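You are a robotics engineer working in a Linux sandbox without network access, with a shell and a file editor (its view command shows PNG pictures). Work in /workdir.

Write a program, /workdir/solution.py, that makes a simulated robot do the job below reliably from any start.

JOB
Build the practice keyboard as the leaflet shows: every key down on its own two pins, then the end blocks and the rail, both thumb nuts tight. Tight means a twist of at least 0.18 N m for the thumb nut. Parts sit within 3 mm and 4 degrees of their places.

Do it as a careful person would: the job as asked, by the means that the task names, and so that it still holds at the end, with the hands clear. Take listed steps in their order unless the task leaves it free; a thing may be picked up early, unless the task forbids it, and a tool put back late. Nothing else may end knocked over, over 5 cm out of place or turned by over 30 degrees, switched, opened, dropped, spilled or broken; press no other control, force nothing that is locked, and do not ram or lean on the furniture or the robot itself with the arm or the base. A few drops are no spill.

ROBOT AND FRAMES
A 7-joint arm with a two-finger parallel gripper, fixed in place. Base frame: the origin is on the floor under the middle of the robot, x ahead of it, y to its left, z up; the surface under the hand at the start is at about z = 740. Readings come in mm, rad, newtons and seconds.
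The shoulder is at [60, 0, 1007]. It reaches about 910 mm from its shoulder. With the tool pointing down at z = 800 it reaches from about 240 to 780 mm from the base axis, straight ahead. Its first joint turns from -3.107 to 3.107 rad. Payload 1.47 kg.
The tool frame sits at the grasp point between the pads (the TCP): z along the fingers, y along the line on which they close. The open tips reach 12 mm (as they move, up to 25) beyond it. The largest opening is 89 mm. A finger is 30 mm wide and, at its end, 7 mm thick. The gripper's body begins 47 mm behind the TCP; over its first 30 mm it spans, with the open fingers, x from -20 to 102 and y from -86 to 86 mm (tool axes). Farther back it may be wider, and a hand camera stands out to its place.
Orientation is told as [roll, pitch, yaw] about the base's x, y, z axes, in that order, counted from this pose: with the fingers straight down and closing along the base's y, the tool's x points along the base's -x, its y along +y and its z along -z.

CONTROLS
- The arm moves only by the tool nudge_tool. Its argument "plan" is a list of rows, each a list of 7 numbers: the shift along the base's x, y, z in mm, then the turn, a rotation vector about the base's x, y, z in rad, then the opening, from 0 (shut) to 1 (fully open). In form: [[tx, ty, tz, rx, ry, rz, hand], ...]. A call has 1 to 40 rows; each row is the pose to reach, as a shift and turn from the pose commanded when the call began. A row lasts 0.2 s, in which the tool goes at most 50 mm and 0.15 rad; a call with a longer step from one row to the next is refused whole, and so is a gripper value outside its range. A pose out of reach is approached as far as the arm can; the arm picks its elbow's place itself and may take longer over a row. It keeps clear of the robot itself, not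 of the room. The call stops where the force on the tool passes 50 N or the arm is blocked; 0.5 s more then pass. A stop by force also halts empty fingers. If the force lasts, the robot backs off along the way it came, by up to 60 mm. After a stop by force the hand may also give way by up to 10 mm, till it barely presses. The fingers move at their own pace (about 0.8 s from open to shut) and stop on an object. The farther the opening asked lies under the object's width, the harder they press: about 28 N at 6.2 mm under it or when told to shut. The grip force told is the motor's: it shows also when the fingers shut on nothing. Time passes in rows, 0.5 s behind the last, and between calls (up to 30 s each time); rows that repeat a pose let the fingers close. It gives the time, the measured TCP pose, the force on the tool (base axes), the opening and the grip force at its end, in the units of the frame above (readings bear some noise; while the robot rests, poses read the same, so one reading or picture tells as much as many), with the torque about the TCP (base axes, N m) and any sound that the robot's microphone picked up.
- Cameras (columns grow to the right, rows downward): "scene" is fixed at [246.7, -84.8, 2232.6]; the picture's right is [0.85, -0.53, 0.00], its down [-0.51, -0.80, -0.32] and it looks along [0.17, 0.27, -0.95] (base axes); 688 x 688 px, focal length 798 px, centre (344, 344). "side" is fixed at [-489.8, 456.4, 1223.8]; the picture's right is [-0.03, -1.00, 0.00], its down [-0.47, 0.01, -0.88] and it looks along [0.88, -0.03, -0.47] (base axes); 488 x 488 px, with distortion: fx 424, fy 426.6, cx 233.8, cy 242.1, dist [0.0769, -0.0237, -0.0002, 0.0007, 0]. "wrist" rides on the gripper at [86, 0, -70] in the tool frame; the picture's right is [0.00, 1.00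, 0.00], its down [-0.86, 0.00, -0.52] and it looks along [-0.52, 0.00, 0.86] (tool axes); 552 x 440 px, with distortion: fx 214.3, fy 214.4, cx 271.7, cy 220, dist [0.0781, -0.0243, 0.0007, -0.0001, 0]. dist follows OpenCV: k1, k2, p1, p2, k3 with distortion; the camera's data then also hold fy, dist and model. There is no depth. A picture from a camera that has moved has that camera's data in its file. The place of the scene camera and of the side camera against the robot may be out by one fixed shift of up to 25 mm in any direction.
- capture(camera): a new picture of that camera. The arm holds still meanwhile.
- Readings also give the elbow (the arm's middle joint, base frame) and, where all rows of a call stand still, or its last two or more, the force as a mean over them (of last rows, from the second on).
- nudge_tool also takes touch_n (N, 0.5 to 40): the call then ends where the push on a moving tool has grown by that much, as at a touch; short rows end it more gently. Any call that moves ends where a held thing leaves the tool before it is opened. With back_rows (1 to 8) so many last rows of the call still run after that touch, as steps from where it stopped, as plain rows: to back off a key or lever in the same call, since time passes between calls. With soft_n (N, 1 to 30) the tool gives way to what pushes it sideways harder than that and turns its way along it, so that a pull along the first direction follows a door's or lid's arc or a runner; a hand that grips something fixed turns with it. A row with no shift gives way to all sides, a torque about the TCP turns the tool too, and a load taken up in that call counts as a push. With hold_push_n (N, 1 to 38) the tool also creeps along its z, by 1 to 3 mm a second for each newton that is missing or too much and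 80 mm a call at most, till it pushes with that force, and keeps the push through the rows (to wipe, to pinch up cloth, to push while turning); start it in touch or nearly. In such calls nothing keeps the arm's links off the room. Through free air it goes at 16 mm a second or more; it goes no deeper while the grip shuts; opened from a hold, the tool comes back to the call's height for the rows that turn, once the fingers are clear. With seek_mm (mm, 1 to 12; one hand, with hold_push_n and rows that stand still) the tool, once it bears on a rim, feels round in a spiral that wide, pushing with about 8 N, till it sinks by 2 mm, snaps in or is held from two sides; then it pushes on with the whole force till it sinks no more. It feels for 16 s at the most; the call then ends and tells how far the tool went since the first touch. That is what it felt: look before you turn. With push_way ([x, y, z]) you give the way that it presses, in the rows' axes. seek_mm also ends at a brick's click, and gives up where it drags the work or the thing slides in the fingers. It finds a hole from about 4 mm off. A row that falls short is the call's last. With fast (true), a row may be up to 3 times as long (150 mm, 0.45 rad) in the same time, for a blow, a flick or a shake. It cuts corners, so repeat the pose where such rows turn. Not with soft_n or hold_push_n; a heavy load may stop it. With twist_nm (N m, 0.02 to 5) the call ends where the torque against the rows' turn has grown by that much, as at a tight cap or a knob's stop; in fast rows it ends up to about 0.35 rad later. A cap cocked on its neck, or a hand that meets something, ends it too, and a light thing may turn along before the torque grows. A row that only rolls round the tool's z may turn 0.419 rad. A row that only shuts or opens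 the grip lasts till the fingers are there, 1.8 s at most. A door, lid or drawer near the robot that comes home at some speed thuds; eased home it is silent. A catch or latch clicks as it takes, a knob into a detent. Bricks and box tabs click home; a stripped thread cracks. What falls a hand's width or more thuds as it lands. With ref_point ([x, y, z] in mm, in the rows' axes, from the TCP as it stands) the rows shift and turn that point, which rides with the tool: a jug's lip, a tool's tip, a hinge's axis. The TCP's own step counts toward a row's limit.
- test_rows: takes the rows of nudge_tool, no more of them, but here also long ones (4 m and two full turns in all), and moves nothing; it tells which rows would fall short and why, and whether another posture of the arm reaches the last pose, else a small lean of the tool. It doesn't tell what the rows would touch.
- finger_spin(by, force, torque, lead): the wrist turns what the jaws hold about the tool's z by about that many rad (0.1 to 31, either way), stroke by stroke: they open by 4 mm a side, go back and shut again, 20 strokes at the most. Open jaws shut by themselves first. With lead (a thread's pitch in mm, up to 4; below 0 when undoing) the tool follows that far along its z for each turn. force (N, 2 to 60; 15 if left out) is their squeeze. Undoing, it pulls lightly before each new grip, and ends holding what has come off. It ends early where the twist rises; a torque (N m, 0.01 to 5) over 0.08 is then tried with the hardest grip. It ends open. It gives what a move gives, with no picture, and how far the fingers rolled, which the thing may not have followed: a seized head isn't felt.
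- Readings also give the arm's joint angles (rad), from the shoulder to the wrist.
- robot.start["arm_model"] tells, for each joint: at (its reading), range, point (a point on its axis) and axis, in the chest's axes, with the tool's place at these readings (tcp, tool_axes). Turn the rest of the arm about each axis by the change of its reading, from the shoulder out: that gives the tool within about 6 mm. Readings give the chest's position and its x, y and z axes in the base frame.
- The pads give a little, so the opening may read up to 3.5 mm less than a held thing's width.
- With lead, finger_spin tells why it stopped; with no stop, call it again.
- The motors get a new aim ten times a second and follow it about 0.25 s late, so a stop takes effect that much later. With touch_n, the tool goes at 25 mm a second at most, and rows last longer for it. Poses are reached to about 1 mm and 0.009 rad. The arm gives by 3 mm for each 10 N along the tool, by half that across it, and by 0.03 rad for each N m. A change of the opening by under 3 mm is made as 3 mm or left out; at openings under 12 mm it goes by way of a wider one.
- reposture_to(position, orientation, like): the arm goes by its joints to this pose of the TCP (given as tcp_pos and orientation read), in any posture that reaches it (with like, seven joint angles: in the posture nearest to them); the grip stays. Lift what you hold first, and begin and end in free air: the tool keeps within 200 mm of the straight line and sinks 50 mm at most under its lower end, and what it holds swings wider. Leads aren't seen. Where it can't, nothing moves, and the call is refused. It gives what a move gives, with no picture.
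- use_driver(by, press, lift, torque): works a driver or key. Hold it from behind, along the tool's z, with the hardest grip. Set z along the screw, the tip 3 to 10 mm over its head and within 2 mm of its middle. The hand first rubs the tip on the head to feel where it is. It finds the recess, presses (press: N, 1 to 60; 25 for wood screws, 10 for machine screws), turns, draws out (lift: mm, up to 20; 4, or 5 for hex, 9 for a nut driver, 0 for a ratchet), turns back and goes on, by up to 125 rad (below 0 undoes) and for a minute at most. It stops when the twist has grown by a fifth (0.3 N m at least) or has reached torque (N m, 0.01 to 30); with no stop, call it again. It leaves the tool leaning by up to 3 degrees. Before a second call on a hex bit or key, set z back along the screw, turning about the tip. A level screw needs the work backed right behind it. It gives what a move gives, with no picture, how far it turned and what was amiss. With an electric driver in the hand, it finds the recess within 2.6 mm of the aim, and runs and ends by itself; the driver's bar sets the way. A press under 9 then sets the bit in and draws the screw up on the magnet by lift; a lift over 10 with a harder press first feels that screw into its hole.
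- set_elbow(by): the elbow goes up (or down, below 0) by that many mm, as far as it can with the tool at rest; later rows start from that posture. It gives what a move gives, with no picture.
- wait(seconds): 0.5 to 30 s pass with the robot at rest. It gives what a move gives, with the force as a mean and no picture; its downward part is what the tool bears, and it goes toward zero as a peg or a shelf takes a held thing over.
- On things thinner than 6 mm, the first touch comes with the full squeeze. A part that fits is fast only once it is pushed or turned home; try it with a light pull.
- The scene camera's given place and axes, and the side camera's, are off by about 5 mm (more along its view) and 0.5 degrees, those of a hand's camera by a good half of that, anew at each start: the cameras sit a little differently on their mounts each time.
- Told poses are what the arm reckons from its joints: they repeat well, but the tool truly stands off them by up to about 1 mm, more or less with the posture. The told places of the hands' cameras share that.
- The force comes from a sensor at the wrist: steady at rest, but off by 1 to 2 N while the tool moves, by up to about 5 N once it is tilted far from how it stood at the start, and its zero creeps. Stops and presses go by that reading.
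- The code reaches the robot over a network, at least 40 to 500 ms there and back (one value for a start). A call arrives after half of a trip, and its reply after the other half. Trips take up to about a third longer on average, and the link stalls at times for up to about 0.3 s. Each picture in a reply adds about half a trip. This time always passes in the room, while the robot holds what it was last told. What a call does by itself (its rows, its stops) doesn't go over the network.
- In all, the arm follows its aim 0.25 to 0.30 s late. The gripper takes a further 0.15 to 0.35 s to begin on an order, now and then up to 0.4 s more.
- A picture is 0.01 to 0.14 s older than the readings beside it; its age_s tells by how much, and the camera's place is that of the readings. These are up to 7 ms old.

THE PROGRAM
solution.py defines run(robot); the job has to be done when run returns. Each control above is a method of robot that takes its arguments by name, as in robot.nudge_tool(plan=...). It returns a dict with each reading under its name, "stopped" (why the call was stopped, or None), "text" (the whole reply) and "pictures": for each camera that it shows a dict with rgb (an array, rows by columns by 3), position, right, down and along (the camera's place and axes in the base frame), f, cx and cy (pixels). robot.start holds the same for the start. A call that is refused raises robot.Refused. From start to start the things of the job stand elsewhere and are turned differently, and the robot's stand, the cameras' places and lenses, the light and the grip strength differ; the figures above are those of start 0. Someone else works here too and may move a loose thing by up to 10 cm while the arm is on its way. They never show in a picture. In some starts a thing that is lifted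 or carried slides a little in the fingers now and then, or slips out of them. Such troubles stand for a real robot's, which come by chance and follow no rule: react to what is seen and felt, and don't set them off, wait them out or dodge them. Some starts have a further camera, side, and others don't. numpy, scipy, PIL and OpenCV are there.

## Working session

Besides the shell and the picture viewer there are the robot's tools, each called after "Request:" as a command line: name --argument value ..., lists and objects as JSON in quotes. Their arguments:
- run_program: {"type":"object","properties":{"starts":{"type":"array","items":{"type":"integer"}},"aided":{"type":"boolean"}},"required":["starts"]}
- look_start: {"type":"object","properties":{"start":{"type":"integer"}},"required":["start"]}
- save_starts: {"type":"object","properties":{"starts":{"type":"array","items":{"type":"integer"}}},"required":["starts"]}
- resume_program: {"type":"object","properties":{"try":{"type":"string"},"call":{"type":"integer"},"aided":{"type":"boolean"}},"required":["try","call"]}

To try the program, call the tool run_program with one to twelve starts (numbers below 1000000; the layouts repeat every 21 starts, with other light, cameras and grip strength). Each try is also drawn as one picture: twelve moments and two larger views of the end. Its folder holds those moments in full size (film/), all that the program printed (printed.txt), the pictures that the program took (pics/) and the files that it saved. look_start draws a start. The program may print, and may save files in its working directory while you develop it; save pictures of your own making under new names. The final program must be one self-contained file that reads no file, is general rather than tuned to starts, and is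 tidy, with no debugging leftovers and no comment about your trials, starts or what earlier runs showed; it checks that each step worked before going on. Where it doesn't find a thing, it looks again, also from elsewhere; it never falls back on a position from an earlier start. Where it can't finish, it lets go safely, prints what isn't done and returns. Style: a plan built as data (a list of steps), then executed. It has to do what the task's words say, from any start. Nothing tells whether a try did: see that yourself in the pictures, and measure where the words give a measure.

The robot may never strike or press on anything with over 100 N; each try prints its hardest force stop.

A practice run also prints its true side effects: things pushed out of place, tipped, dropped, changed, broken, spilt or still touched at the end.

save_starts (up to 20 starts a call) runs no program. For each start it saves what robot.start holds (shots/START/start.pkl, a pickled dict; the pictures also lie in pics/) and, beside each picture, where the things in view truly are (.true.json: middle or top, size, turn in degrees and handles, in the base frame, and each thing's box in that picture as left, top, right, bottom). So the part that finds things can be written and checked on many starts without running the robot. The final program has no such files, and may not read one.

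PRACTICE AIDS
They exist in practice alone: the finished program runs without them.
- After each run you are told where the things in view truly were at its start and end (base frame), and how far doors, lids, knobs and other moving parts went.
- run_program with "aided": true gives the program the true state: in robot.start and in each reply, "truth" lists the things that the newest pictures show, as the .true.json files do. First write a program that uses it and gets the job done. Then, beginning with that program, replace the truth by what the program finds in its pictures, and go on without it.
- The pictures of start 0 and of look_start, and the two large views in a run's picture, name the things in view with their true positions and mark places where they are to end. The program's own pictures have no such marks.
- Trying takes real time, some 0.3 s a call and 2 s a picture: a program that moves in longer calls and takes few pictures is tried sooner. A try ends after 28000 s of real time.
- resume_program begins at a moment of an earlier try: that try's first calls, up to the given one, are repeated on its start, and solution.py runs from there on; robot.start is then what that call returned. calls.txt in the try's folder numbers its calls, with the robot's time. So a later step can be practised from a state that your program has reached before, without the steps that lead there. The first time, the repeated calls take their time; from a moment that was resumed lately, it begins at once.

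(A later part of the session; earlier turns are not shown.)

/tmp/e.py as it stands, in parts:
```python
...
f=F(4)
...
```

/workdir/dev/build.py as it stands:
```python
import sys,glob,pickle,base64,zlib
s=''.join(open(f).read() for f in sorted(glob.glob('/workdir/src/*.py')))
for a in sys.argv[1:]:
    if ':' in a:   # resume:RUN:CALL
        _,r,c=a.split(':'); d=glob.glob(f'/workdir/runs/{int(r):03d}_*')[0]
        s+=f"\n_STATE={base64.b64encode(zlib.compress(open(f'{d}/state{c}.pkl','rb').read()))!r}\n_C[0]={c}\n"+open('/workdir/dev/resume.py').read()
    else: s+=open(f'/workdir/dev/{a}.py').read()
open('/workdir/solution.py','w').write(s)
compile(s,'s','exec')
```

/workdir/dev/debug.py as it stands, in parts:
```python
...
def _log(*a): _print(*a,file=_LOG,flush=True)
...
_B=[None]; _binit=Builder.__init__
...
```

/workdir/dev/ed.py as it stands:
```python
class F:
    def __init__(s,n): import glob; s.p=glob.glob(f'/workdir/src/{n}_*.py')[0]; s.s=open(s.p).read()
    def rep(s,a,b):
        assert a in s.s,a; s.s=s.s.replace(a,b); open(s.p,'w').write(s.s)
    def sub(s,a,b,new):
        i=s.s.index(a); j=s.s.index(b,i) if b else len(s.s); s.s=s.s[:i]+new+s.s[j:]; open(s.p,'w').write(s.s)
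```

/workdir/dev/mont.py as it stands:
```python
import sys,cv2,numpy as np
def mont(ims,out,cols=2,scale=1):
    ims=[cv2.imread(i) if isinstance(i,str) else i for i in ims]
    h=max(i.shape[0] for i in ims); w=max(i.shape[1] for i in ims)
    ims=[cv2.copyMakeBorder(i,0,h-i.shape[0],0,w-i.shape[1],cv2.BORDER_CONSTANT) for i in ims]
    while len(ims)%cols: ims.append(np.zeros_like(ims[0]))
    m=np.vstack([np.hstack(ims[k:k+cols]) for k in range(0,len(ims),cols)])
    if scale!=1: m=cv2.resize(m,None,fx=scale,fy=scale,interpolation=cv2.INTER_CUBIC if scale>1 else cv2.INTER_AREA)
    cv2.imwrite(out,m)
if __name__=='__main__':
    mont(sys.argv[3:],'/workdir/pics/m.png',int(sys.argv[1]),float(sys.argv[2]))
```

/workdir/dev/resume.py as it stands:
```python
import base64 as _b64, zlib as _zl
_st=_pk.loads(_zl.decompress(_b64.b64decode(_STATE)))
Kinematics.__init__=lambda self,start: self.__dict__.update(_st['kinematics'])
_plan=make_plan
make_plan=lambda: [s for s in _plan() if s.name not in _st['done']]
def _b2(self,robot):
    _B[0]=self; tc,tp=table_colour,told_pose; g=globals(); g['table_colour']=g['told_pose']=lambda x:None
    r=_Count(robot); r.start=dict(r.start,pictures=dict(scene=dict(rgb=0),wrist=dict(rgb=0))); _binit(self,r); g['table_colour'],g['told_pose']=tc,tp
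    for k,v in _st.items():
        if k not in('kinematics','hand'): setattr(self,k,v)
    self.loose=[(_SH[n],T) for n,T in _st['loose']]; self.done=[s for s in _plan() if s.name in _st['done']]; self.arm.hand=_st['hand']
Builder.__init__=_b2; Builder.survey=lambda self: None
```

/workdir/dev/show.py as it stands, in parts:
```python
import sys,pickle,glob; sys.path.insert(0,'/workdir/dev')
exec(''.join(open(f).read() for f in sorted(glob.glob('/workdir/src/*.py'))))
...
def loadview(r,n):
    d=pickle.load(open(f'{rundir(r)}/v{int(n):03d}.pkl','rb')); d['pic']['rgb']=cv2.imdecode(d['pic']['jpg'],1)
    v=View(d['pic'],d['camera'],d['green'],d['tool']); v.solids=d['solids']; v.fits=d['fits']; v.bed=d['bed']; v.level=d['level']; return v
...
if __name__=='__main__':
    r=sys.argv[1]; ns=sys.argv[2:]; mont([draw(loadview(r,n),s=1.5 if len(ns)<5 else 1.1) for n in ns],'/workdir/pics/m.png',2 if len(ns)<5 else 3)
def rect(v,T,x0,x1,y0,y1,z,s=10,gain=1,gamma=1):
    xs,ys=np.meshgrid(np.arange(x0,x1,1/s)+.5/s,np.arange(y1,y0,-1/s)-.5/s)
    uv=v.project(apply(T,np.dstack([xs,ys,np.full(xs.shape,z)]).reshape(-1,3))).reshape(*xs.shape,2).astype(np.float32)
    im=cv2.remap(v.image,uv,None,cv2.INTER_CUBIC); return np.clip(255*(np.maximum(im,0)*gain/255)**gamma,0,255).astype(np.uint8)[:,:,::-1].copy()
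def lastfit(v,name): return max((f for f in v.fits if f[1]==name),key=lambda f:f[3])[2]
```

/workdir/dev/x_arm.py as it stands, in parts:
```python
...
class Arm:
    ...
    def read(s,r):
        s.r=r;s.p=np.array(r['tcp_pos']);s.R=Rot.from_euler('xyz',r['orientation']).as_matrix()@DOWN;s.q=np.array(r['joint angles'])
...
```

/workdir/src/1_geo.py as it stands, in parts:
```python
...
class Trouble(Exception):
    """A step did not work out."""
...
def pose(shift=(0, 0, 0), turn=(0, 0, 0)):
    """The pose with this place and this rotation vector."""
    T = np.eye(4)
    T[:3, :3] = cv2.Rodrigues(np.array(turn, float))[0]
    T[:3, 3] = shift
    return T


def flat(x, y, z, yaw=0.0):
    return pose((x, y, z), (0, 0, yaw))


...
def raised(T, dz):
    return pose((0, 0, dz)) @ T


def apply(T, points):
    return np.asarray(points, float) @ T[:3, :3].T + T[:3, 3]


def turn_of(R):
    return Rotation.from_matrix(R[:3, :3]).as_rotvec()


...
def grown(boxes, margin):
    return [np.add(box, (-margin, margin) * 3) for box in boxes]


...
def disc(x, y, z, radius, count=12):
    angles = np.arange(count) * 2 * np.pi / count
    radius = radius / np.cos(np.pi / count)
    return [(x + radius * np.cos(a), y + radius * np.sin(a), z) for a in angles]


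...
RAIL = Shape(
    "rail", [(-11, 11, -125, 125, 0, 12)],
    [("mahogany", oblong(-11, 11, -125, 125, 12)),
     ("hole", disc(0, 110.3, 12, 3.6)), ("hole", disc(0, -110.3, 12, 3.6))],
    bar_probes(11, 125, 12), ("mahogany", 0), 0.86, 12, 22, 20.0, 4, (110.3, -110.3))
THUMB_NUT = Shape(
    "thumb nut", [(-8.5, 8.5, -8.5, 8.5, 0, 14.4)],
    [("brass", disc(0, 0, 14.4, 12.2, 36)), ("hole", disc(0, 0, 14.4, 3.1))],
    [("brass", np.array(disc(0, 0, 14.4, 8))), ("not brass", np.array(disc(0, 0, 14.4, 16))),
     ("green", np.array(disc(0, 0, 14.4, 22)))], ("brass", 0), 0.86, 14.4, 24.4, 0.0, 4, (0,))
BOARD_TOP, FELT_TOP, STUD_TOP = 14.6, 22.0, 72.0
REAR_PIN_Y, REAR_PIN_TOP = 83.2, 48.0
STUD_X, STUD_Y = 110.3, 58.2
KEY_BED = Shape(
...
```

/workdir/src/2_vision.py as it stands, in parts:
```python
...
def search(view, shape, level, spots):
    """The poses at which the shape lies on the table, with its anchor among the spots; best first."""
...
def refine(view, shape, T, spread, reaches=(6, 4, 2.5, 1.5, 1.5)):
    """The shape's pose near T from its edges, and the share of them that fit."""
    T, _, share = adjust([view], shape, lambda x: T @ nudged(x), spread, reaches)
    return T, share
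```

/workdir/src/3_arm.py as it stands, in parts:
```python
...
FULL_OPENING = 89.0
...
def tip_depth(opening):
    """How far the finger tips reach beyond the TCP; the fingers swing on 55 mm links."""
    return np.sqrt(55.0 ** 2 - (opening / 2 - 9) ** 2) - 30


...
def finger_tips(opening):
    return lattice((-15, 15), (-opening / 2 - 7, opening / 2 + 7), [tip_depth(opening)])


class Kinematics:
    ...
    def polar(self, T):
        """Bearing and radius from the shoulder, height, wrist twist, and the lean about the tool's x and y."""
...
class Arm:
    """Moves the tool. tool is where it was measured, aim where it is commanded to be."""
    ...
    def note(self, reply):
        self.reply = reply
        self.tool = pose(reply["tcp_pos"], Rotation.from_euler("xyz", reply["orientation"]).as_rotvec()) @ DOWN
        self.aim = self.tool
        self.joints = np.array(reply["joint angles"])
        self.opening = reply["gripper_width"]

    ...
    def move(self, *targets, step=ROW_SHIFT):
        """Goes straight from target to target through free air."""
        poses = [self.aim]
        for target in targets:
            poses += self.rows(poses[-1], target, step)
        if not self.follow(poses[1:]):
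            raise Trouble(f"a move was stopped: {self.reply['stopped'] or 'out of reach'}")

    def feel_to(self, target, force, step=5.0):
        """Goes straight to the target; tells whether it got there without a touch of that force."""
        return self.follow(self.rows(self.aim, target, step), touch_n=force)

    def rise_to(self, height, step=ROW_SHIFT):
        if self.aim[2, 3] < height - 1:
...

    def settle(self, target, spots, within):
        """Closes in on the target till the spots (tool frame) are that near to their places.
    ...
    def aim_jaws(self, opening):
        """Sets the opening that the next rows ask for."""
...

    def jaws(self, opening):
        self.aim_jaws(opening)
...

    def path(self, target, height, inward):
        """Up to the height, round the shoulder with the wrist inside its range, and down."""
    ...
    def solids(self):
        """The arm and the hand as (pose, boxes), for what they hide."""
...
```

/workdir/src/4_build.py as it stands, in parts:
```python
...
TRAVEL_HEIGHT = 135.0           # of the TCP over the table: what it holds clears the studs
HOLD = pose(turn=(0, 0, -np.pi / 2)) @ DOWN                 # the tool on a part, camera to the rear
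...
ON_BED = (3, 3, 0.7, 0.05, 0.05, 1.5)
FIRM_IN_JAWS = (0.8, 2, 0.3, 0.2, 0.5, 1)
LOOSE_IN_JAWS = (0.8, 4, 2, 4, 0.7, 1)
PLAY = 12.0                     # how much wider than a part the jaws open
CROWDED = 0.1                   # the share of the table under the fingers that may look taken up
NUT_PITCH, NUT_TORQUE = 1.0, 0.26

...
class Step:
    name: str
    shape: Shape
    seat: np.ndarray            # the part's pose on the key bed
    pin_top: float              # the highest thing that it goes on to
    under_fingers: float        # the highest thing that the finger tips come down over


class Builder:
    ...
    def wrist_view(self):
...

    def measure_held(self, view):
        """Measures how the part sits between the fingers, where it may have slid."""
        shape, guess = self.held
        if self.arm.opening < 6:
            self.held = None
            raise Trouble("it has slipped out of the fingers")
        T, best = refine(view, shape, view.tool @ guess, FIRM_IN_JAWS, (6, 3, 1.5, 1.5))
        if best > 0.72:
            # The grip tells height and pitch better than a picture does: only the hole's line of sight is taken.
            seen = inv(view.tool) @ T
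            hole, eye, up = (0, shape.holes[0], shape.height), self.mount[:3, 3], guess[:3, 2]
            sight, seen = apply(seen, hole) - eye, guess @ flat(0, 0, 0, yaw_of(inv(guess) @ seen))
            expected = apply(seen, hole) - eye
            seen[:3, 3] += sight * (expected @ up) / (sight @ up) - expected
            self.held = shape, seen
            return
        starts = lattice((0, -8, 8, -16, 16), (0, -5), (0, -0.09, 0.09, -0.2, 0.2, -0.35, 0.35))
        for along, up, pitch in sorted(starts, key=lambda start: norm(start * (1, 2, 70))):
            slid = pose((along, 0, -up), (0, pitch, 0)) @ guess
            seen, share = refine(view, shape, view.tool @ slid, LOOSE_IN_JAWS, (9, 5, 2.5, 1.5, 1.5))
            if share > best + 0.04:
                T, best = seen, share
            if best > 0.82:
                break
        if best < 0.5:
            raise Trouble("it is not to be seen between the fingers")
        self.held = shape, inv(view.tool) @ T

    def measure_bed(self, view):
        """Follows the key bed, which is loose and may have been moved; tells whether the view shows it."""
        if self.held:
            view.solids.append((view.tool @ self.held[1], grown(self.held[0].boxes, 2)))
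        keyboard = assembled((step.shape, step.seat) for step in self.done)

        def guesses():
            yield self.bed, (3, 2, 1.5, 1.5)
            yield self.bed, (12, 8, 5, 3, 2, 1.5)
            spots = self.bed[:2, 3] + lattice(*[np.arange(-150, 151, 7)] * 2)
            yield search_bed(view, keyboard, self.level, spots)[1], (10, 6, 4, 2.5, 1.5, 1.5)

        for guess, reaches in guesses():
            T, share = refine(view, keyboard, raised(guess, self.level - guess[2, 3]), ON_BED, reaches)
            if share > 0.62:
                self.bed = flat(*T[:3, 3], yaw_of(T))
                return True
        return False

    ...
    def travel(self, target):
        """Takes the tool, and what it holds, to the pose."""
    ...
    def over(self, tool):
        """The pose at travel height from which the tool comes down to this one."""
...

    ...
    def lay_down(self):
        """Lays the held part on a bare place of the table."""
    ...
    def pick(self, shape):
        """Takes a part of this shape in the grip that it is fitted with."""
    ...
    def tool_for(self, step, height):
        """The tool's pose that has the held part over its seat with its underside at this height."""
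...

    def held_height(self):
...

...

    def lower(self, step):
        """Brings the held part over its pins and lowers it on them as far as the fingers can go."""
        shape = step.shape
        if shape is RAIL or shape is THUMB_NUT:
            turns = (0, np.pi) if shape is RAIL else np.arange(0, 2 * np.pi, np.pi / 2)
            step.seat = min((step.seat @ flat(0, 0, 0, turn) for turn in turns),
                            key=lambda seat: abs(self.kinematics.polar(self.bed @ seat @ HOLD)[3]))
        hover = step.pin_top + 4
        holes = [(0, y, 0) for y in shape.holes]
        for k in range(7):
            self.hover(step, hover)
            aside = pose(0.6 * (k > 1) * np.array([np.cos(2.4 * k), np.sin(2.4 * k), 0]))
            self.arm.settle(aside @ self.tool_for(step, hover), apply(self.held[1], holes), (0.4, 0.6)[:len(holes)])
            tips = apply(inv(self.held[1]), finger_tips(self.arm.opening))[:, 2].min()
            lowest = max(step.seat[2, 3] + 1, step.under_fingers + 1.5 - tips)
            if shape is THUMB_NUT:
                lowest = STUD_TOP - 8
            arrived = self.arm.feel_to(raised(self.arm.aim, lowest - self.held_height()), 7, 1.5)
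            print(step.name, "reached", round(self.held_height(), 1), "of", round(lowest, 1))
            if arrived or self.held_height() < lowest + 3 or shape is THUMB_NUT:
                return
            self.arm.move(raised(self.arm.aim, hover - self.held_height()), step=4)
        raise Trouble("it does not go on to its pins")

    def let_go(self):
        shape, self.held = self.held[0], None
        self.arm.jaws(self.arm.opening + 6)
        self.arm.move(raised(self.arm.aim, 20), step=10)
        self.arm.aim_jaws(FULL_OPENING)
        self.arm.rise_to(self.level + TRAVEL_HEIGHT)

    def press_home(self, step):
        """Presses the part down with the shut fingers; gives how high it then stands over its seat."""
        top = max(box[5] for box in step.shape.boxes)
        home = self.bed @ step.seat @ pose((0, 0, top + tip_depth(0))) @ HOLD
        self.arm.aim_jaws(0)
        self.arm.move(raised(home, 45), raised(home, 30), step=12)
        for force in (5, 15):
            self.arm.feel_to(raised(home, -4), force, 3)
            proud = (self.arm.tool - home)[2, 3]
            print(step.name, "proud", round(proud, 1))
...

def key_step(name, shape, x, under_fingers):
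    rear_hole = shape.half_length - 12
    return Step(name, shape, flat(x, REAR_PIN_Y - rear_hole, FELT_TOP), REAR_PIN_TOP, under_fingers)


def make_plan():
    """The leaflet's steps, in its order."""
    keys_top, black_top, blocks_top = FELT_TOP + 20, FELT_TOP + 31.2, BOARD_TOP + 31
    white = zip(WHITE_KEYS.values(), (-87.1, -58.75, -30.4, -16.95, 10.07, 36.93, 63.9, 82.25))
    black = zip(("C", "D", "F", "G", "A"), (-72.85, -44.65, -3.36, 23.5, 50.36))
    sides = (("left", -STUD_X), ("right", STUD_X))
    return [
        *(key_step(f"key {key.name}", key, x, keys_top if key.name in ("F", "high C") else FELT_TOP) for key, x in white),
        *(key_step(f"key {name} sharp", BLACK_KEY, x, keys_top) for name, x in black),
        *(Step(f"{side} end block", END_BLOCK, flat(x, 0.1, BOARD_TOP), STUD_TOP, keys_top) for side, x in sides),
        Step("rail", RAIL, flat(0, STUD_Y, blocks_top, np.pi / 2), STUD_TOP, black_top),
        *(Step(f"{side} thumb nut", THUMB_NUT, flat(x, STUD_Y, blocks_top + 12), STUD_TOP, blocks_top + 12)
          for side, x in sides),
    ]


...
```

Request:
resume_program --try "012_start16" --call 351

```text
start 16: the program ran to its end; ended at 1294 s after 220 calls; force stops 0; side effects: none; picture: runs/013_start16/film.png
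truly, at the start (base frame, mm): key bed middle [496.0, 19.0, 776.0], turned -92.0 degrees; red dot piano key middle [409.0, 281.0, 750.0], turned 177.0 degrees; orange dot piano key middle [240.0, -169.0, 750.0], turned 6.0 degrees; yellow dot piano key middle [361.0, -290.0, 750.0], turned -12.0 degrees; green dot piano key middle [596.0, 269.0, 750.0], turned -176.0 degrees; blue dot piano key middle [284.0, 306.0, 750.0], turned -12.0 degrees; purple dot piano key middle [487.0, -282.0, 750.0], turned -6.0 degrees; pink dot piano key middle [470.0, 265.0, 750.0], turned -174.0 degrees; wide red dot piano key middle [437.0, -479.0, 750.0], turned 117.0 degrees; black piano key middle [354.0, 229.0, 755.0], turned 178.0 degrees; black piano key middle [534.0, 263.0, 755.0], turned -167.0 degrees; black piano key middle [298.0, -296.0, 755.0], turned -5.0 degrees; black piano key middle [567.0, -244.0, 755.0], turned -26.0 degrees; black piano key middle [423.0, -231.0, 755.0], turned -2.0 degrees; end block middle [538.0, 455.0, 755.0], turned 121.0 degrees; end block middle [609.0, -421.0, 755.0], turned -28.0 degrees
truly, at the end (base frame, mm): key bed middle [493.0, 14.0, 776.0], turned -91.0 degrees; red dot piano key middle [494.0, 96.0, 772.0], turned -91.0 degrees; orange dot piano key middle [495.0, 73.0, 772.0], turned -91.0 degrees; yellow dot piano key middle [494.0, 49.0, 772.0], turned -91.0 degrees; green dot piano key middle [494.0, 26.0, 772.0], turned -91.0 degrees; blue dot piano key middle [494.0, 2.0, 772.0], turned -91.0 degrees; purple dot piano key middle [493.0, -21.0, 772.0], turned -91.0 degrees; pink dot piano key middle [493.0, -45.0, 772.0], turned -91.0 degrees; wide red dot piano key middle [493.0, -68.0, 772.0], turned -91.0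 degrees; black piano key middle [519.0, -36.0, 777.0], turned -91.0 degrees; black piano key middle [521.0, 86.0, 777.0], turned -91.0 degrees; black piano key middle [519.0, -10.0, 777.0], turned -91.0 degrees; black piano key middle [520.0, 17.0, 777.0], turned -91.0 degrees; black piano key middle [521.0, 58.0, 777.0], turned -91.0 degrees; end block middle [495.0, 123.0, 770.0], turned -91.0 degrees; end block middle [492.0, -97.0, 770.0], turned -91.0 degrees
led: 19.199
strokes: 7
clock: 1202.0
tcp_pos: [549.8, -97.2, 828.0]
orientation: [0.004, 0.002, -0.368]
ft_force: [0.0, -0.4, 0.5]
mean force: [-0.08, -0.39, 0.45]
ft_torque: [0.03, 0.01, 0.0]
gripper_width: 38.9
finger_force: 0.1
joint angles: [0.504, 0.384, -0.735, 2.093, 0.367, 0.792, 3.054]
elbow: [204.9, 40.1, 1264.0]
chest position: [-0.0, 0.2, 1007.0]
chest axes: [[1.0, 0.0, 0.0], [0.0, 1.0, 0.0], [0.0, 0.0, 1.0]]
fingers rolled: 15.708
strokes: 6
clock: 1237.7
tcp_pos: [550.0, -97.1, 827.9]
orientation: [0.003, 0.0, 3.061]
ft_force: [-0.2, -0.2, 0.2]
mean force: [-0.08, -0.06, 0.07]
ft_torque: [0.0, -0.02, -0.01]
gripper_width: 39.1
finger_force: 0.0
joint angles: [-0.04, 0.293, -0.159, 2.105, 0.061, 0.749, -0.157]
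elbow: [194.0, -13.9, 1273.0]
chest position: [-0.0, 0.2, 1007.0]
chest axes: [[1.0, 0.0, 0.0], [0.0, 1.0, 0.0], [0.0, 0.0, 1.0]]
fingers rolled: 3.84
strokes: 4
stopped: the twist at the wrist rose to the torque asked for
clock: 1249.9
tcp_pos: [550.3, -97.1, 827.9]
orientation: [0.005, 0.0, 3.039]
ft_force: [-0.3, -0.2, 0.3]
mean force: [-0.23, -0.16, 0.25]
ft_torque: [0.0, -0.04, -0.02]
gripper_width: 36.4
finger_force: 0.0
joint angles: [-0.038, 0.293, -0.161, 2.103, 0.061, 0.749, -0.134]
elbow: [193.9, -13.8, 1272.1]
chest position: [-0.0, 0.2, 1007.0]
chest axes: [[1.0, 0.0, 0.0], [0.0, 1.0, 0.0], [0.0, 0.0, 1.0]]
fingers rolled: 0.017
strokes: 2
stopped: the twist at the wrist rose to the torque asked for
clock: 1262.4
tcp_pos: [550.5, -96.9, 827.6]
orientation: [0.005, 0.0, 3.032]
ft_force: [-0.2, -0.3, 0.3]
mean force: [-0.18, -0.39, 0.3]
ft_torque: [0.02, -0.02, -0.01]
gripper_width: 36.4
finger_force: 0.1
joint angles: [-0.038, 0.293, -0.161, 2.103, 0.061, 0.749, -0.126]
elbow: [193.9, -13.8, 1272.1]
chest position: [-0.0, 0.2, 1007.0]
chest axes: [[1.0, 0.0, 0.0], [0.0, 1.0, 0.0], [0.0, 0.0, 1.0]]
fingers rolled: 0.017
strokes: 2
stopped: the twist at the wrist rose to the torque asked for
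clock: 1289.9
tcp_pos: [550.1, -96.7, 827.9]
orientation: [0.012, -0.003, 3.03]
ft_force: [-0.4, -0.3, 0.1]
mean force: [-0.24, -0.36, 0.0]
ft_torque: [0.02, -0.06, -0.01]
gripper_width: 37.2
finger_force: 0.0
joint angles: [0.066, 0.3, -0.267, 2.101, 0.098, 0.754, -0.148]
elbow: [195.9, -4.9, 1272.3]
chest position: [-0.0, 0.2, 1007.0]
chest axes: [[1.0, 0.0, 0.0], [0.0, 1.0, 0.0], [0.0, 0.0, 1.0]]
fingers rolled: 3.962
strokes: 4
stopped: the twist at the wrist rose to the torque asked for
   seated [-0.4 -0.2 -0.2] [0.18 0.02 0.  ] 0.96
```

```bash
cd /workdir; grep -vE "^(clock|tcp_pos|orientation|ft_|gripper_w|finger_f|joint|elbow|chest|mean force)" runs/013_start16/log.txt | grep -vE "^      (fit|travel|settle|! .*_probe)|    view" | cut -c1-230
```

```text
== step left end block call 351 t 554.4 real 390
probe [ 0.07 -0.06] True 63.9 [0.1, -0.6, -0.7] [0.08, 0.02, 0.0]
probe [ 0.6  -0.05] True 63.7 [0.0, -0.6, -0.8] [0.07, 0.01, 0.0]
probe [-0.71 -0.2 ] True 63.9 [-0.1, -0.8, -0.7] [0.08, -0.01, -0.01]
probe [0.01 0.94] False 70.2 [-0.4, -0.5, -1.1] [0.06, -0.05, 0.0]
probe [-0.02 -0.68] True 63.7 [-0.3, -0.5, -0.7] [0.06, -0.04, 0.0]
probe [1.15 0.07] False 68.7 [-0.7, -0.2, 0.5] [0.09, -0.09, 0.02]
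probe [-1.18  0.27] False 68.2 [-0.6, -1.2, -0.9] [0.02, -0.02, -0.05]
probe [-0.22  1.13] False 70.3 [-0.4, -0.6, -0.9] [0.07, -0.05, 0.0]
probe [-0.17 -1.52] True 64.1 [0.0, -0.8, -0.8] [0.08, -0.04, 0.0]
probe [ 1.68 -0.19] False 67.5 [-0.5, -0.3, -0.8] [0.08, -0.03, 0.03]
probe [-1.68 -0.04] False 68.4 [-1.2, -1.2, 0.2] [0.04, -0.08, -0.04]
probe [0.15 2.04] False 70.0 [-1.5, -1.0, 0.1] [0.06, -0.03, -0.02]
probe [ 0.15 -1.63] True 64.0 [-0.1, -0.5, -1.0] [0.06, 0.0, 0.0]
bed moved [ 0.01 -0.04  0.09] held [-0.18  0.25  0.31] [0.    0.    0.002]
seek [ 0.77 -0.48] 48.1 clock: 679.7
the tool went since the first touch: [-5.2, 0.3, -21.5]
stopped in row 3: it sank and bears again, or is held from two sides; the commanded pose is now the measured one
bed moved [ 0.04  0.03 -0.13] held [-0.2   2.27  2.59] [0.082 0.    0.002]
seek [ 4.59 -4.38] 22.3 clock: 708.4
the tool went since the first touch: [-2.1, -5.3, -4.6]
bed moved [ 5.24 -2.39 -0.27] held [-0.12  3.11  2.66] [0.082 0.    0.003]
left end block reached 24.5 of 24.4
   seated [1.  1.4 5.1] [ 3.03  0.05 -0.25] 0.71
      ! 737.5 call 461 ['feel_to', 'press_home'] stopped in row 12: touch [] [496.5 124.2 810.2] [-0.3, -0.5, 0.5] 0.0
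left end block proud 0.7
== step right end block call 462 t 738.6 real 627
right end block reached 22.7 of 21.7
   seated [-0.1  0.6  6.3] [ 3.73 -0.1   0.51] 0.78
      ! 788.8 call 489 ['feel_to', 'press_home'] stopped in row 12: touch [] [492.2 -96.5 810.2] [-0.7, -0.7, 1.4] 0.0
right end block proud 0.8
== step rail call 490 t 790.2 real 672
rail reached 50.9 of 51.0
   seated [ 0.8 -0.3  0.5] [-0.24 -0.03 -0.15] 0.88
      ! 832.9 call 518 ['feel_to', 'press_home'] stopped in row 12: touch [] [552.2  12.3 822. ] [-0.7, -0.5, 0.5] 0.0
rail proud 1.0
== step left thumb nut call 519 t 834.1 real 714
left thumb nut reached 64.8 of 64.0
      ! 917.2 call 536 ['carry_out', '_c']  ['fingers rolled: 18.151', 'strokes: 7'] [552.6 123.6 828.8] [-0.5, -0.5, 0.3] 37.2
fingers rolled: 18.151
strokes: 7
      ! 980.4 call 537 ['carry_out', '_c']  ['fingers rolled: 16.406', 'strokes: 6'] [552.9 123.3 826.6] [-0.4, -0.5, 0.3] 36.4
fingers rolled: 16.406
strokes: 6
      ! 1014.9 call 538 ['carry_out', '_c'] the twist at the wrist rose to the torque asked for ['fingers rolled: 3.84', 'strokes: 4'] [553.3 123.7 825.9] [-0.3, -0.5, 0.2] 36.4
fingers rolled: 3.84
strokes: 4
stopped: the twist at the wrist rose to the torque asked for
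      ! 1026.8 call 539 ['carry_out', '_c'] the twist at the wrist rose to the torque asked for ['fingers rolled: 0.017', 'strokes: 2'] [553.6 123.8 825.9] [-0.7, -0.6, 0.1] 36.4
fingers rolled: 0.017
strokes: 2
stopped: the twist at the wrist rose to the torque asked for
      ! 1038.7 call 540 ['carry_out', '_c'] the twist at the wrist rose to the torque asked for ['fingers rolled: 0.017', 'strokes: 2'] [553.8 123.9 825.8] [-0.5, -0.5, 0.2] 37.2
fingers rolled: 0.017
strokes: 2
stopped: the twist at the wrist rose to the torque asked for
      ! 1050.6 call 541 ['carry_out', '_c'] the twist at the wrist rose to the torque asked for ['fingers rolled: 0.017', 'strokes: 2'] [554.2 123.9 826. ] [-0.5, -0.4, 0.1] 37.2
fingers rolled: 0.017
strokes: 2
stopped: the twist at the wrist rose to the torque asked for
   seated [ 0.4 -0.4 -0.2] [ 0.01 -0.02 -0.  ] 0.94
== step right thumb nut call 545 t 1054.5 real 1104
right thumb nut reached 64.0 of 64.0
      ! 1140.1 call 562 ['carry_out', '_c']  ['fingers rolled: 19.199', 'strokes: 7'] [550.5 -96.7 830. ] [-0.3, 0.0, 0.3] 38.9
fingers rolled: 19.199
strokes: 7
      ! 1202.0 call 563 ['carry_out', '_c']  ['fingers rolled: 15.708', 'strokes: 6'] [549.8 -97.2 828. ] [0.0, -0.4, 0.5] 38.9
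fingers rolled: 15.708
strokes: 6
      ! 1237.7 call 564 ['carry_out', '_c'] the twist at the wrist rose to the torque asked for ['fingers rolled: 3.84', 'strokes: 4'] [550.  -97.1 827.9] [-0.2, -0.2, 0.2] 39.1
fingers rolled: 3.84
strokes: 4
stopped: the twist at the wrist rose to the torque asked for
      ! 1249.9 call 565 ['carry_out', '_c'] the twist at the wrist rose to the torque asked for ['fingers rolled: 0.017', 'strokes: 2'] [550.3 -97.1 827.9] [-0.3, -0.2, 0.3] 36.4
fingers rolled: 0.017
strokes: 2
stopped: the twist at the wrist rose to the torque asked for
      ! 1262.4 call 566 ['carry_out', '_c'] the twist at the wrist rose to the torque asked for ['fingers rolled: 0.017', 'strokes: 2'] [550.5 -96.9 827.6] [-0.2, -0.3, 0.3] 36.4
fingers rolled: 0.017
strokes: 2
stopped: the twist at the wrist rose to the torque asked for
      ! 1289.9 call 567 ['carry_out', '_c'] the twist at the wrist rose to the torque asked for ['fingers rolled: 3.962', 'strokes: 4'] [550.1 -96.7 827.9] [-0.4, -0.3, 0.1] 37.2
fingers rolled: 3.962
strokes: 4
stopped: the twist at the wrist rose to the torque asked for
   seated [-0.4 -0.2 -0.2] [0.18 0.02 0.  ] 0.96
```

View /workdir/runs/013_start16/film.png

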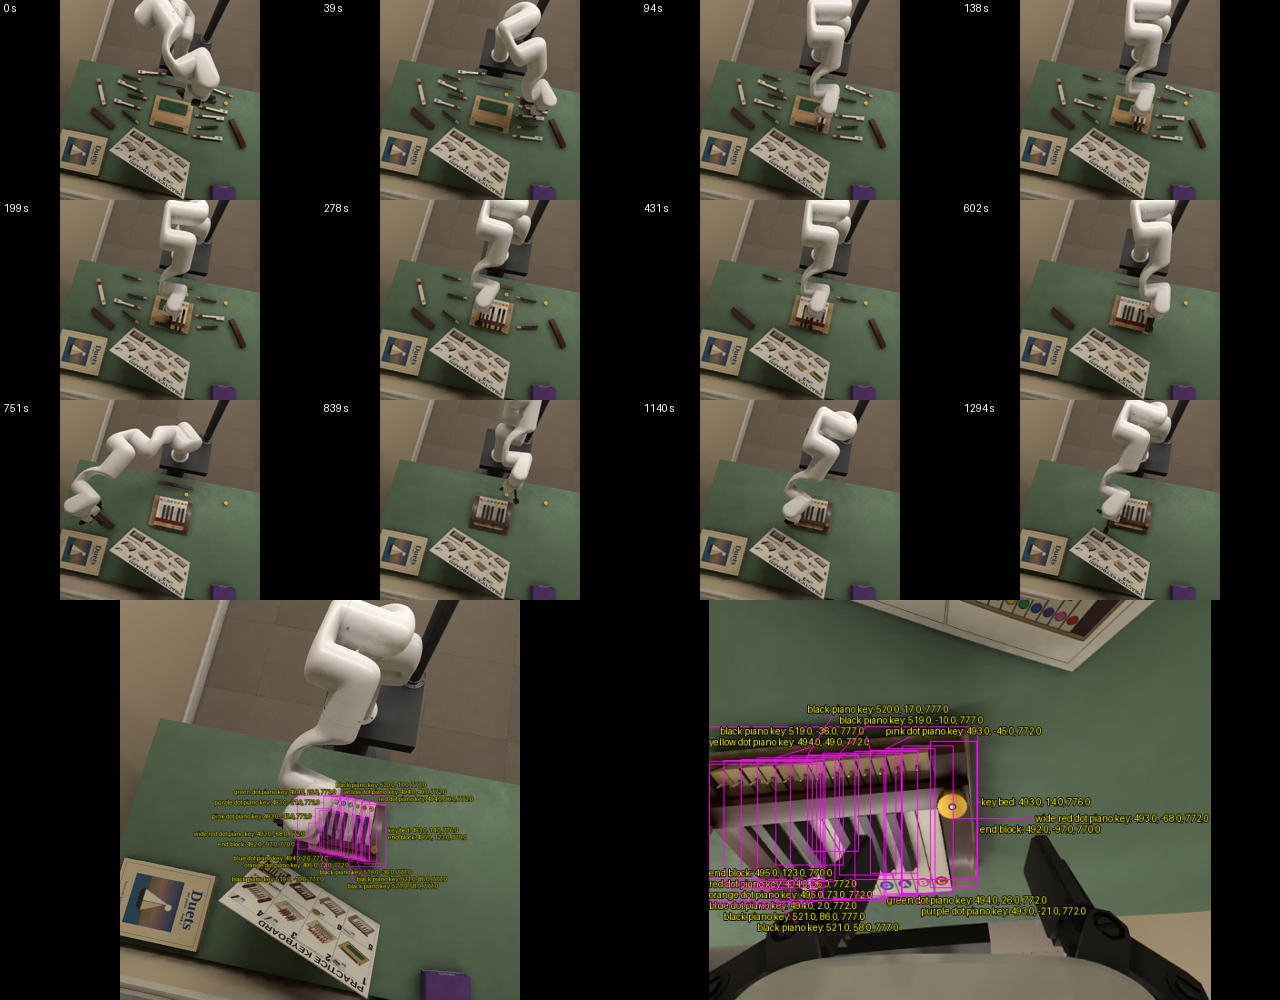

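```bash
cd /workdir
grep -E "view|==" runs/013_start16/log.txt | cut -c1-40 | tr '\n' ';' | sed 's/    view//g; s/ t [0-9.]* call[ 0-9]*//g'; cat > /tmp/a.py <<'E'
import sys; sys.path.insert(0,'/workdir/dev')
from show import *
def tile(v,T,x,y,z,r,lab):
    im=rect(v,T,x-7,x+7,y-7,y+7,z,s=20,gamma=.5)
    for rr in r:
      for p in disc(0,0,0,rr,16): cv2.circle(im,(int((p[0]+7)*20*8),int((7-p[1])*20*8)),12,(255,255,0),-1,cv2.LINE_AA,3)
    cv2.putText(im,lab,(3,15),0,.5,(0,255,255),1); return im
ims=[]
import re
for n in range(1,40):
    try: v=loadview(13,n)
    except Exception: break
    names=[f[1] for f in v.fits]; who=[f[0] for f in v.fits]
    if 'keyboard' in names and 'measure_held' in who and 'end block' in names and n in (4,5,17,18): ims.append(tile(v,lastfit(v,'end block'),0,58.1,31,[3.6],f'{n} block'))
    if 'keyboard' in names and 'measure_held' in who and 'rail' in names: ims.append(tile(v,lastfit(v,'rail'),0,110.3,12,[3.6],f'{n} rail'))
    if 'keyboard' in names and ('fit' in who or 'rail' in names):
        B=lastfit(v,'keyboard'); c=apply(inv(B),v.camera[:3,3]); x=110.3*np.sign(c[0])
        ims.append(tile(v,B,x,58.2,72,[2.2],f'{n} stud {np.round(c-(x,58.2,72))}'))
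mont(ims,'pics/m.png',5)
E
python3 /tmp/a.py
```

```text
== step left end block call 351 t 554.4 ; 1 examine; 2 take; 3 take; 4 hover; 5 hover; 6 hover; 7 hover; 8 hover; 9 hover; 10 hover; 11 hover; 12 fit;== step right end block call 462 t 738.6; 13 examine; 14 examine; 15 take; 16 take; 17 hover; 18 hover; 19 fit;== step rail call 490 t 790.2 real 672; 20 sightings; 21 sightings; 22 examine; 23 take; 24 take; 25 hover; 26 hover; 27 fit;== step left thumb nut call 519 t 834.1 ; 28 examine; 29 take; 30 take; 31 hover; 32 hover; 33 fit;== step right thumb nut call 545 t 1054.; 34 examine; 35 take; 36 take; 37 hover; 38 hover; 39 fit;
```

View /workdir/pics/m.png

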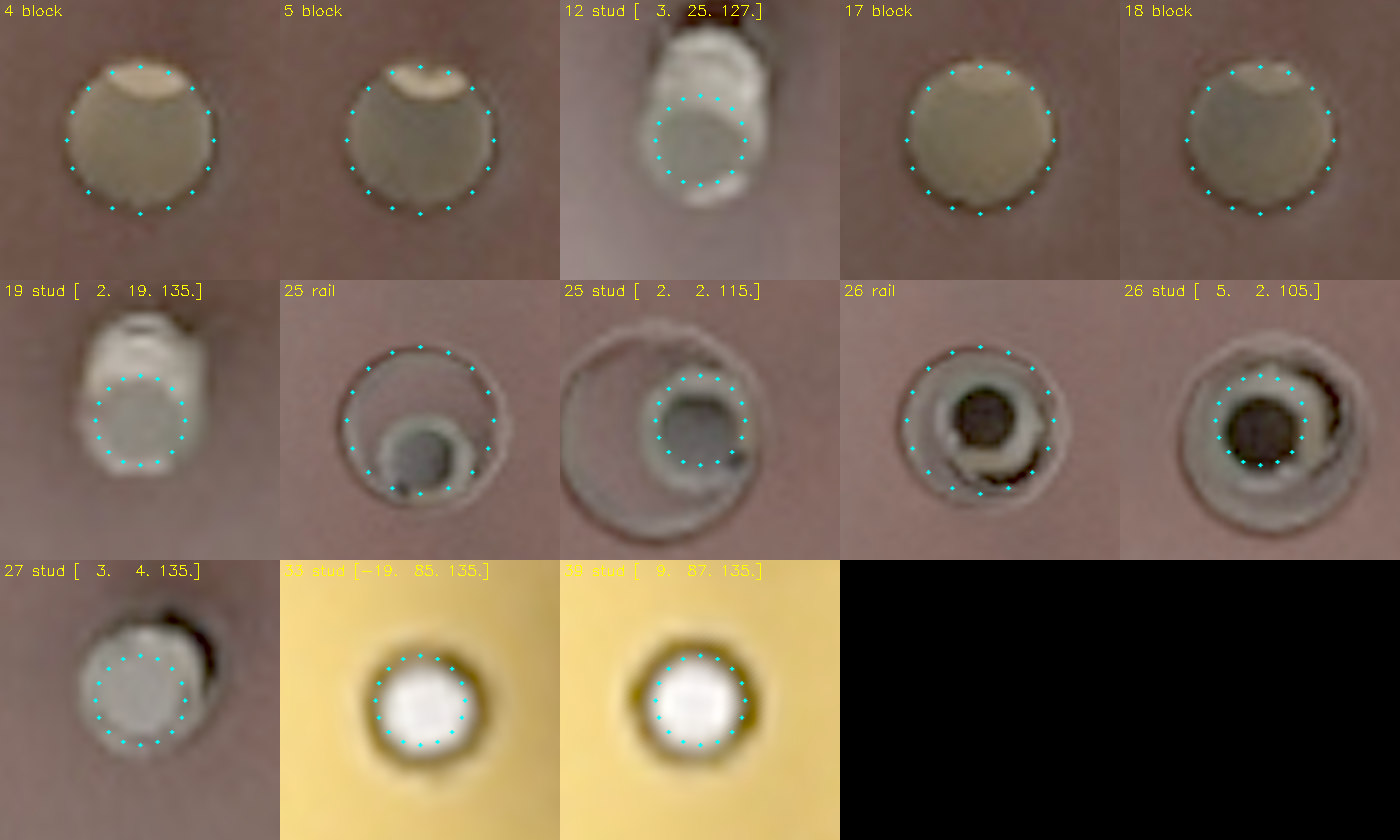

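```bash
cd /workdir && cat > /tmp/e.py <<'E'
import sys; sys.path.insert(0,'/workdir/dev')
from ed import F
f=F(1)
f.rep("STUD_X, STUD_Y = 110.3, 58.2","STUD_X, STUD_Y = 110.3, 57.9")
f=F(4)
f.sub("    def lower(self, step):","def key_step",'''    def lower(self, step):
        """Lowers the held part on its pins as far as the fingers can go; where it meets a pin, it tries beside."""
        shape = step.shape
        if shape is RAIL or shape is THUMB_NUT:
            turns = (0, np.pi) if shape is RAIL else np.arange(0, 2 * np.pi, np.pi / 2)
            step.seat = min((step.seat @ flat(0, 0, 0, turn) for turn in turns),
                            key=lambda seat: abs(self.kinematics.polar(self.bed @ seat @ HOLD)[3]))
        hover = step.pin_top + 4
        holes = np.array([(0, y, 0) for y in shape.holes])
        for k in range(12):
            self.hover(step, hover)
            radius = 0.6 * np.sqrt(k)
            aside = flat(radius * np.sin(2.4 * k), radius * np.cos(2.4 * k), 0, 0.002 * radius * (k % 3 - 1))
            target = self.tool_for(step, hover) @ self.held[1] @ aside @ inv(self.held[1])
            self.arm.settle(target, apply(self.held[1], holes), (0.4, 0.5)[:len(holes)])
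            tips = apply(inv(self.held[1]), finger_tips(self.arm.opening))[:, 2].min()
            lowest = max(step.release, step.under_fingers + 1.5 - tips)
            self.arm.feel_to(raised(self.arm.aim, lowest - self.held_height()), 4.5, 1.2)
            if self.held_height() < lowest + 2.5:
                return
            self.arm.move(raised(self.arm.aim, hover - self.held_height()), step=4)
        raise Trouble("it does not go on to its pins")

    def tighten(self):
        """Spins the held nut down till it has twice stood up to the full twist."""
        firm = 0
        for _ in range(10):
            self.arm.note(self.robot.finger_spin(by=31, torque=NUT_TORQUE, lead=NUT_PITCH))
            firm = firm + 1 if "torque asked for" in (self.arm.reply["stopped"] or "") else 0
            if firm == 2:
                return True
        return False

    def let_go(self):
        self.held = None
        self.arm.jaws(self.arm.opening + 6)
        self.arm.move(raised(self.arm.aim, 20), step=10)
        self.arm.aim_jaws(FULL_OPENING)
        self.arm.rise_to(self.level + TRAVEL_HEIGHT)

    def press_home(self, step):
        """Presses the part down with the shut fingers; gives how high it then stands over its seat."""
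        top = max(box[5] for box in step.shape.boxes)
        home = self.bed @ step.seat @ pose((0, 0, top + tip_depth(0))) @ HOLD
        self.arm.aim_jaws(0)
        self.travel(self.over(home))
        self.arm.move(raised(home, 30), step=12)
        for force in (5, 15):
            self.arm.feel_to(raised(home, -4), force, 3)
            proud = (self.arm.tool - home)[2, 3]
            if proud < 1.8:
                break
        self.arm.move(raised(home, 30), step=10)
        return proud

    def in_place(self, step):
        """Whether a picture shows the part over its seat and the fingers find it down in it."""
        view = self.wrist_view()
        seen = [*self.done, step]
        if not self.measure_bed(view, seen) and not self.measure_bed(view):
            return False
        seat = self.bed @ step.seat
        T, share = refine(view, step.shape, seat, IN_SEAT)
        holes = [(0, y, 0) for y in step.shape.holes]
        miss = norm((apply(T, holes) - apply(seat, holes))[:, :2], axis=1).max()
        proud = self.press_home(step)
        print("   seat", step.name, round(miss, 2), round(share, 2), round(proud, 1))
        return share > 0.5 and miss < 2.5 and abs(proud) < 2.6

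    def fit(self, step):
        self.lower(step)
        tight = step.shape is not THUMB_NUT or self.tighten()
        self.let_go()
        if not tight:
            raise Trouble("it does not get tight")
        if not self.in_place(step):
            print("NOT IN PLACE", step.name)
        self.done.append(step)

    def recover(self):
        """After a trouble: frees the hand and takes it up out of the way."""
        if self.held and self.arm.opening > 6:
            self.arm.rise_to(self.level + TRAVEL_HEIGHT, 10)
            self.lay_down()
        self.held = None
        self.arm.jaws(min(self.arm.opening + PLAY, FULL_OPENING))
        self.arm.move(raised(self.arm.aim, 20), self.over(self.arm.aim), step=15)

    def carry_out(self, step):
        for _ in range(4):
            try:
                self.pick(step.shape)
                self.fit(step)
                return True
            except Trouble as trouble:
                print(f"{step.name}: {trouble}")
                self.recover()
        return False


''')
f.rep("""    pin_top: float              # the highest thing that it goes on to
""","""    pin_top: float              # the highest thing that it goes on to
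    release: float              # how low its underside has to be before it is let go
""")
f.rep("REAR_PIN_TOP, under_fingers)","REAR_PIN_TOP, FELT_TOP + 1, under_fingers)")
f.rep("flat(x, 0.1, BOARD_TOP), STUD_TOP, keys_top)","flat(x, -0.3, BOARD_TOP), STUD_TOP, BOARD_TOP + 1, keys_top)")
f.rep("np.pi / 2), STUD_TOP, black_top)","np.pi / 2), STUD_TOP, blocks_top + 1, black_top)")
f.rep("blocks_top + 12), STUD_TOP, blocks_top + 12)","blocks_top + 12), STUD_TOP, THREAD_TOP, blocks_top + 12)")
f.rep("NUT_PITCH, NUT_TORQUE = 1.0, 0.26","THREAD_TOP, NUT_PITCH, NUT_TORQUE = 64.0, 1.0, 0.28")
f.rep("FIRM_IN_JAWS =","IN_SEAT = (2, 2, 0.7, 0.3, 0.3, 1.5)\nFIRM_IN_JAWS =")
f.rep("def measure_bed(self, view):","def measure_bed(self, view, steps=None):")
f.rep("for step in self.done)\n\n        def guesses","for step in steps or self.done)\n\n        def guesses")
f.rep("""        seen = [*self.done, step]
        if not self.measure_bed(view, seen) and not self.measure_bed(view):
            return False
""","""        view.solids.append((self.bed @ step.seat, grown(step.shape.boxes, 1)))
        if not self.measure_bed(view):
            return False
        view.solids.pop()
""")
f.rep("def measure_bed(self, view, steps=None):","def measure_bed(self, view):")
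f.rep("for step in steps or self.done)","for step in self.done)")
E
python3 /tmp/e.py; cat > dev/nospin.py <<'E'

Builder.tighten=lambda self: True
E
cat >> dev/debug.py <<'E'
_ft=Arm.feel_to
def _f2(self,*a,**k):
    r=_ft(self,*a,**k); B=_B[0]
    if _sys._getframe(1).f_code.co_name=='lower': _log('      reached',round(B.held_height(),1),'k',_sys._getframe(1).f_locals['k'],'of',round(_sys._getframe(1).f_locals['lowest'],1))
    return r
Arm.feel_to=_f2
_mh=Builder.measure_held
def _m2(self,view):
    g=self.held[1]; _mh(self,view); d=inv(g)@self.held[1]
    if norm(d[:3,3])>1.5 or norm(turn_of(d))>0.02: _log('      SLID',np.round(d[:3,3],1).tolist(),np.round(turn_of(d),3).tolist(),'opening',self.arm.opening,'view',view.n)
Builder.measure_held=_m2
def print(*a): _log(*a)
E
cat > dev/rep.py <<'E'
import sys,glob,re
for r in sys.argv[1:]:
    d=glob.glob(f'/workdir/runs/{int(r):03d}_*')[0]; L=open(d+'/log.txt').read().split('\n'); print('##',d.split('/')[-1]); cur=''; seats=[]
    for i,l in enumerate(L):
        if l.startswith('== step'): cur=re.sub(r'== step (.*) call (\d+).*',r'\1@\2',l); last=l; n=0
        elif l.startswith('   seat'): seats.append('/'.join(l.split()[-3:]))
        elif 'reached' in l:
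            w=l.split()
            if float(w[1])>float(w[5])+2.5 or w[3]!='0': print(' ',cur,l.strip())
        elif re.search('TROUBLE|SLID|NOT IN|reposture|Not done|NOTE',l): print(' ',cur,l.strip()[:170])
        elif l.startswith('      !') and not re.search("press_home|_f2'|tighten",l): print(' ',cur,l.strip()[:200])
        elif 'view' in l and re.search('lay_down|find_bed|sightings',l): n=0; print(' ',cur,' '.join(l.split()[:3]))
    print('  seats',' '.join(seats)); print('  last',last if cur else '')
E
python3 dev/build.py debug nospin
```

```text
(no output)
```

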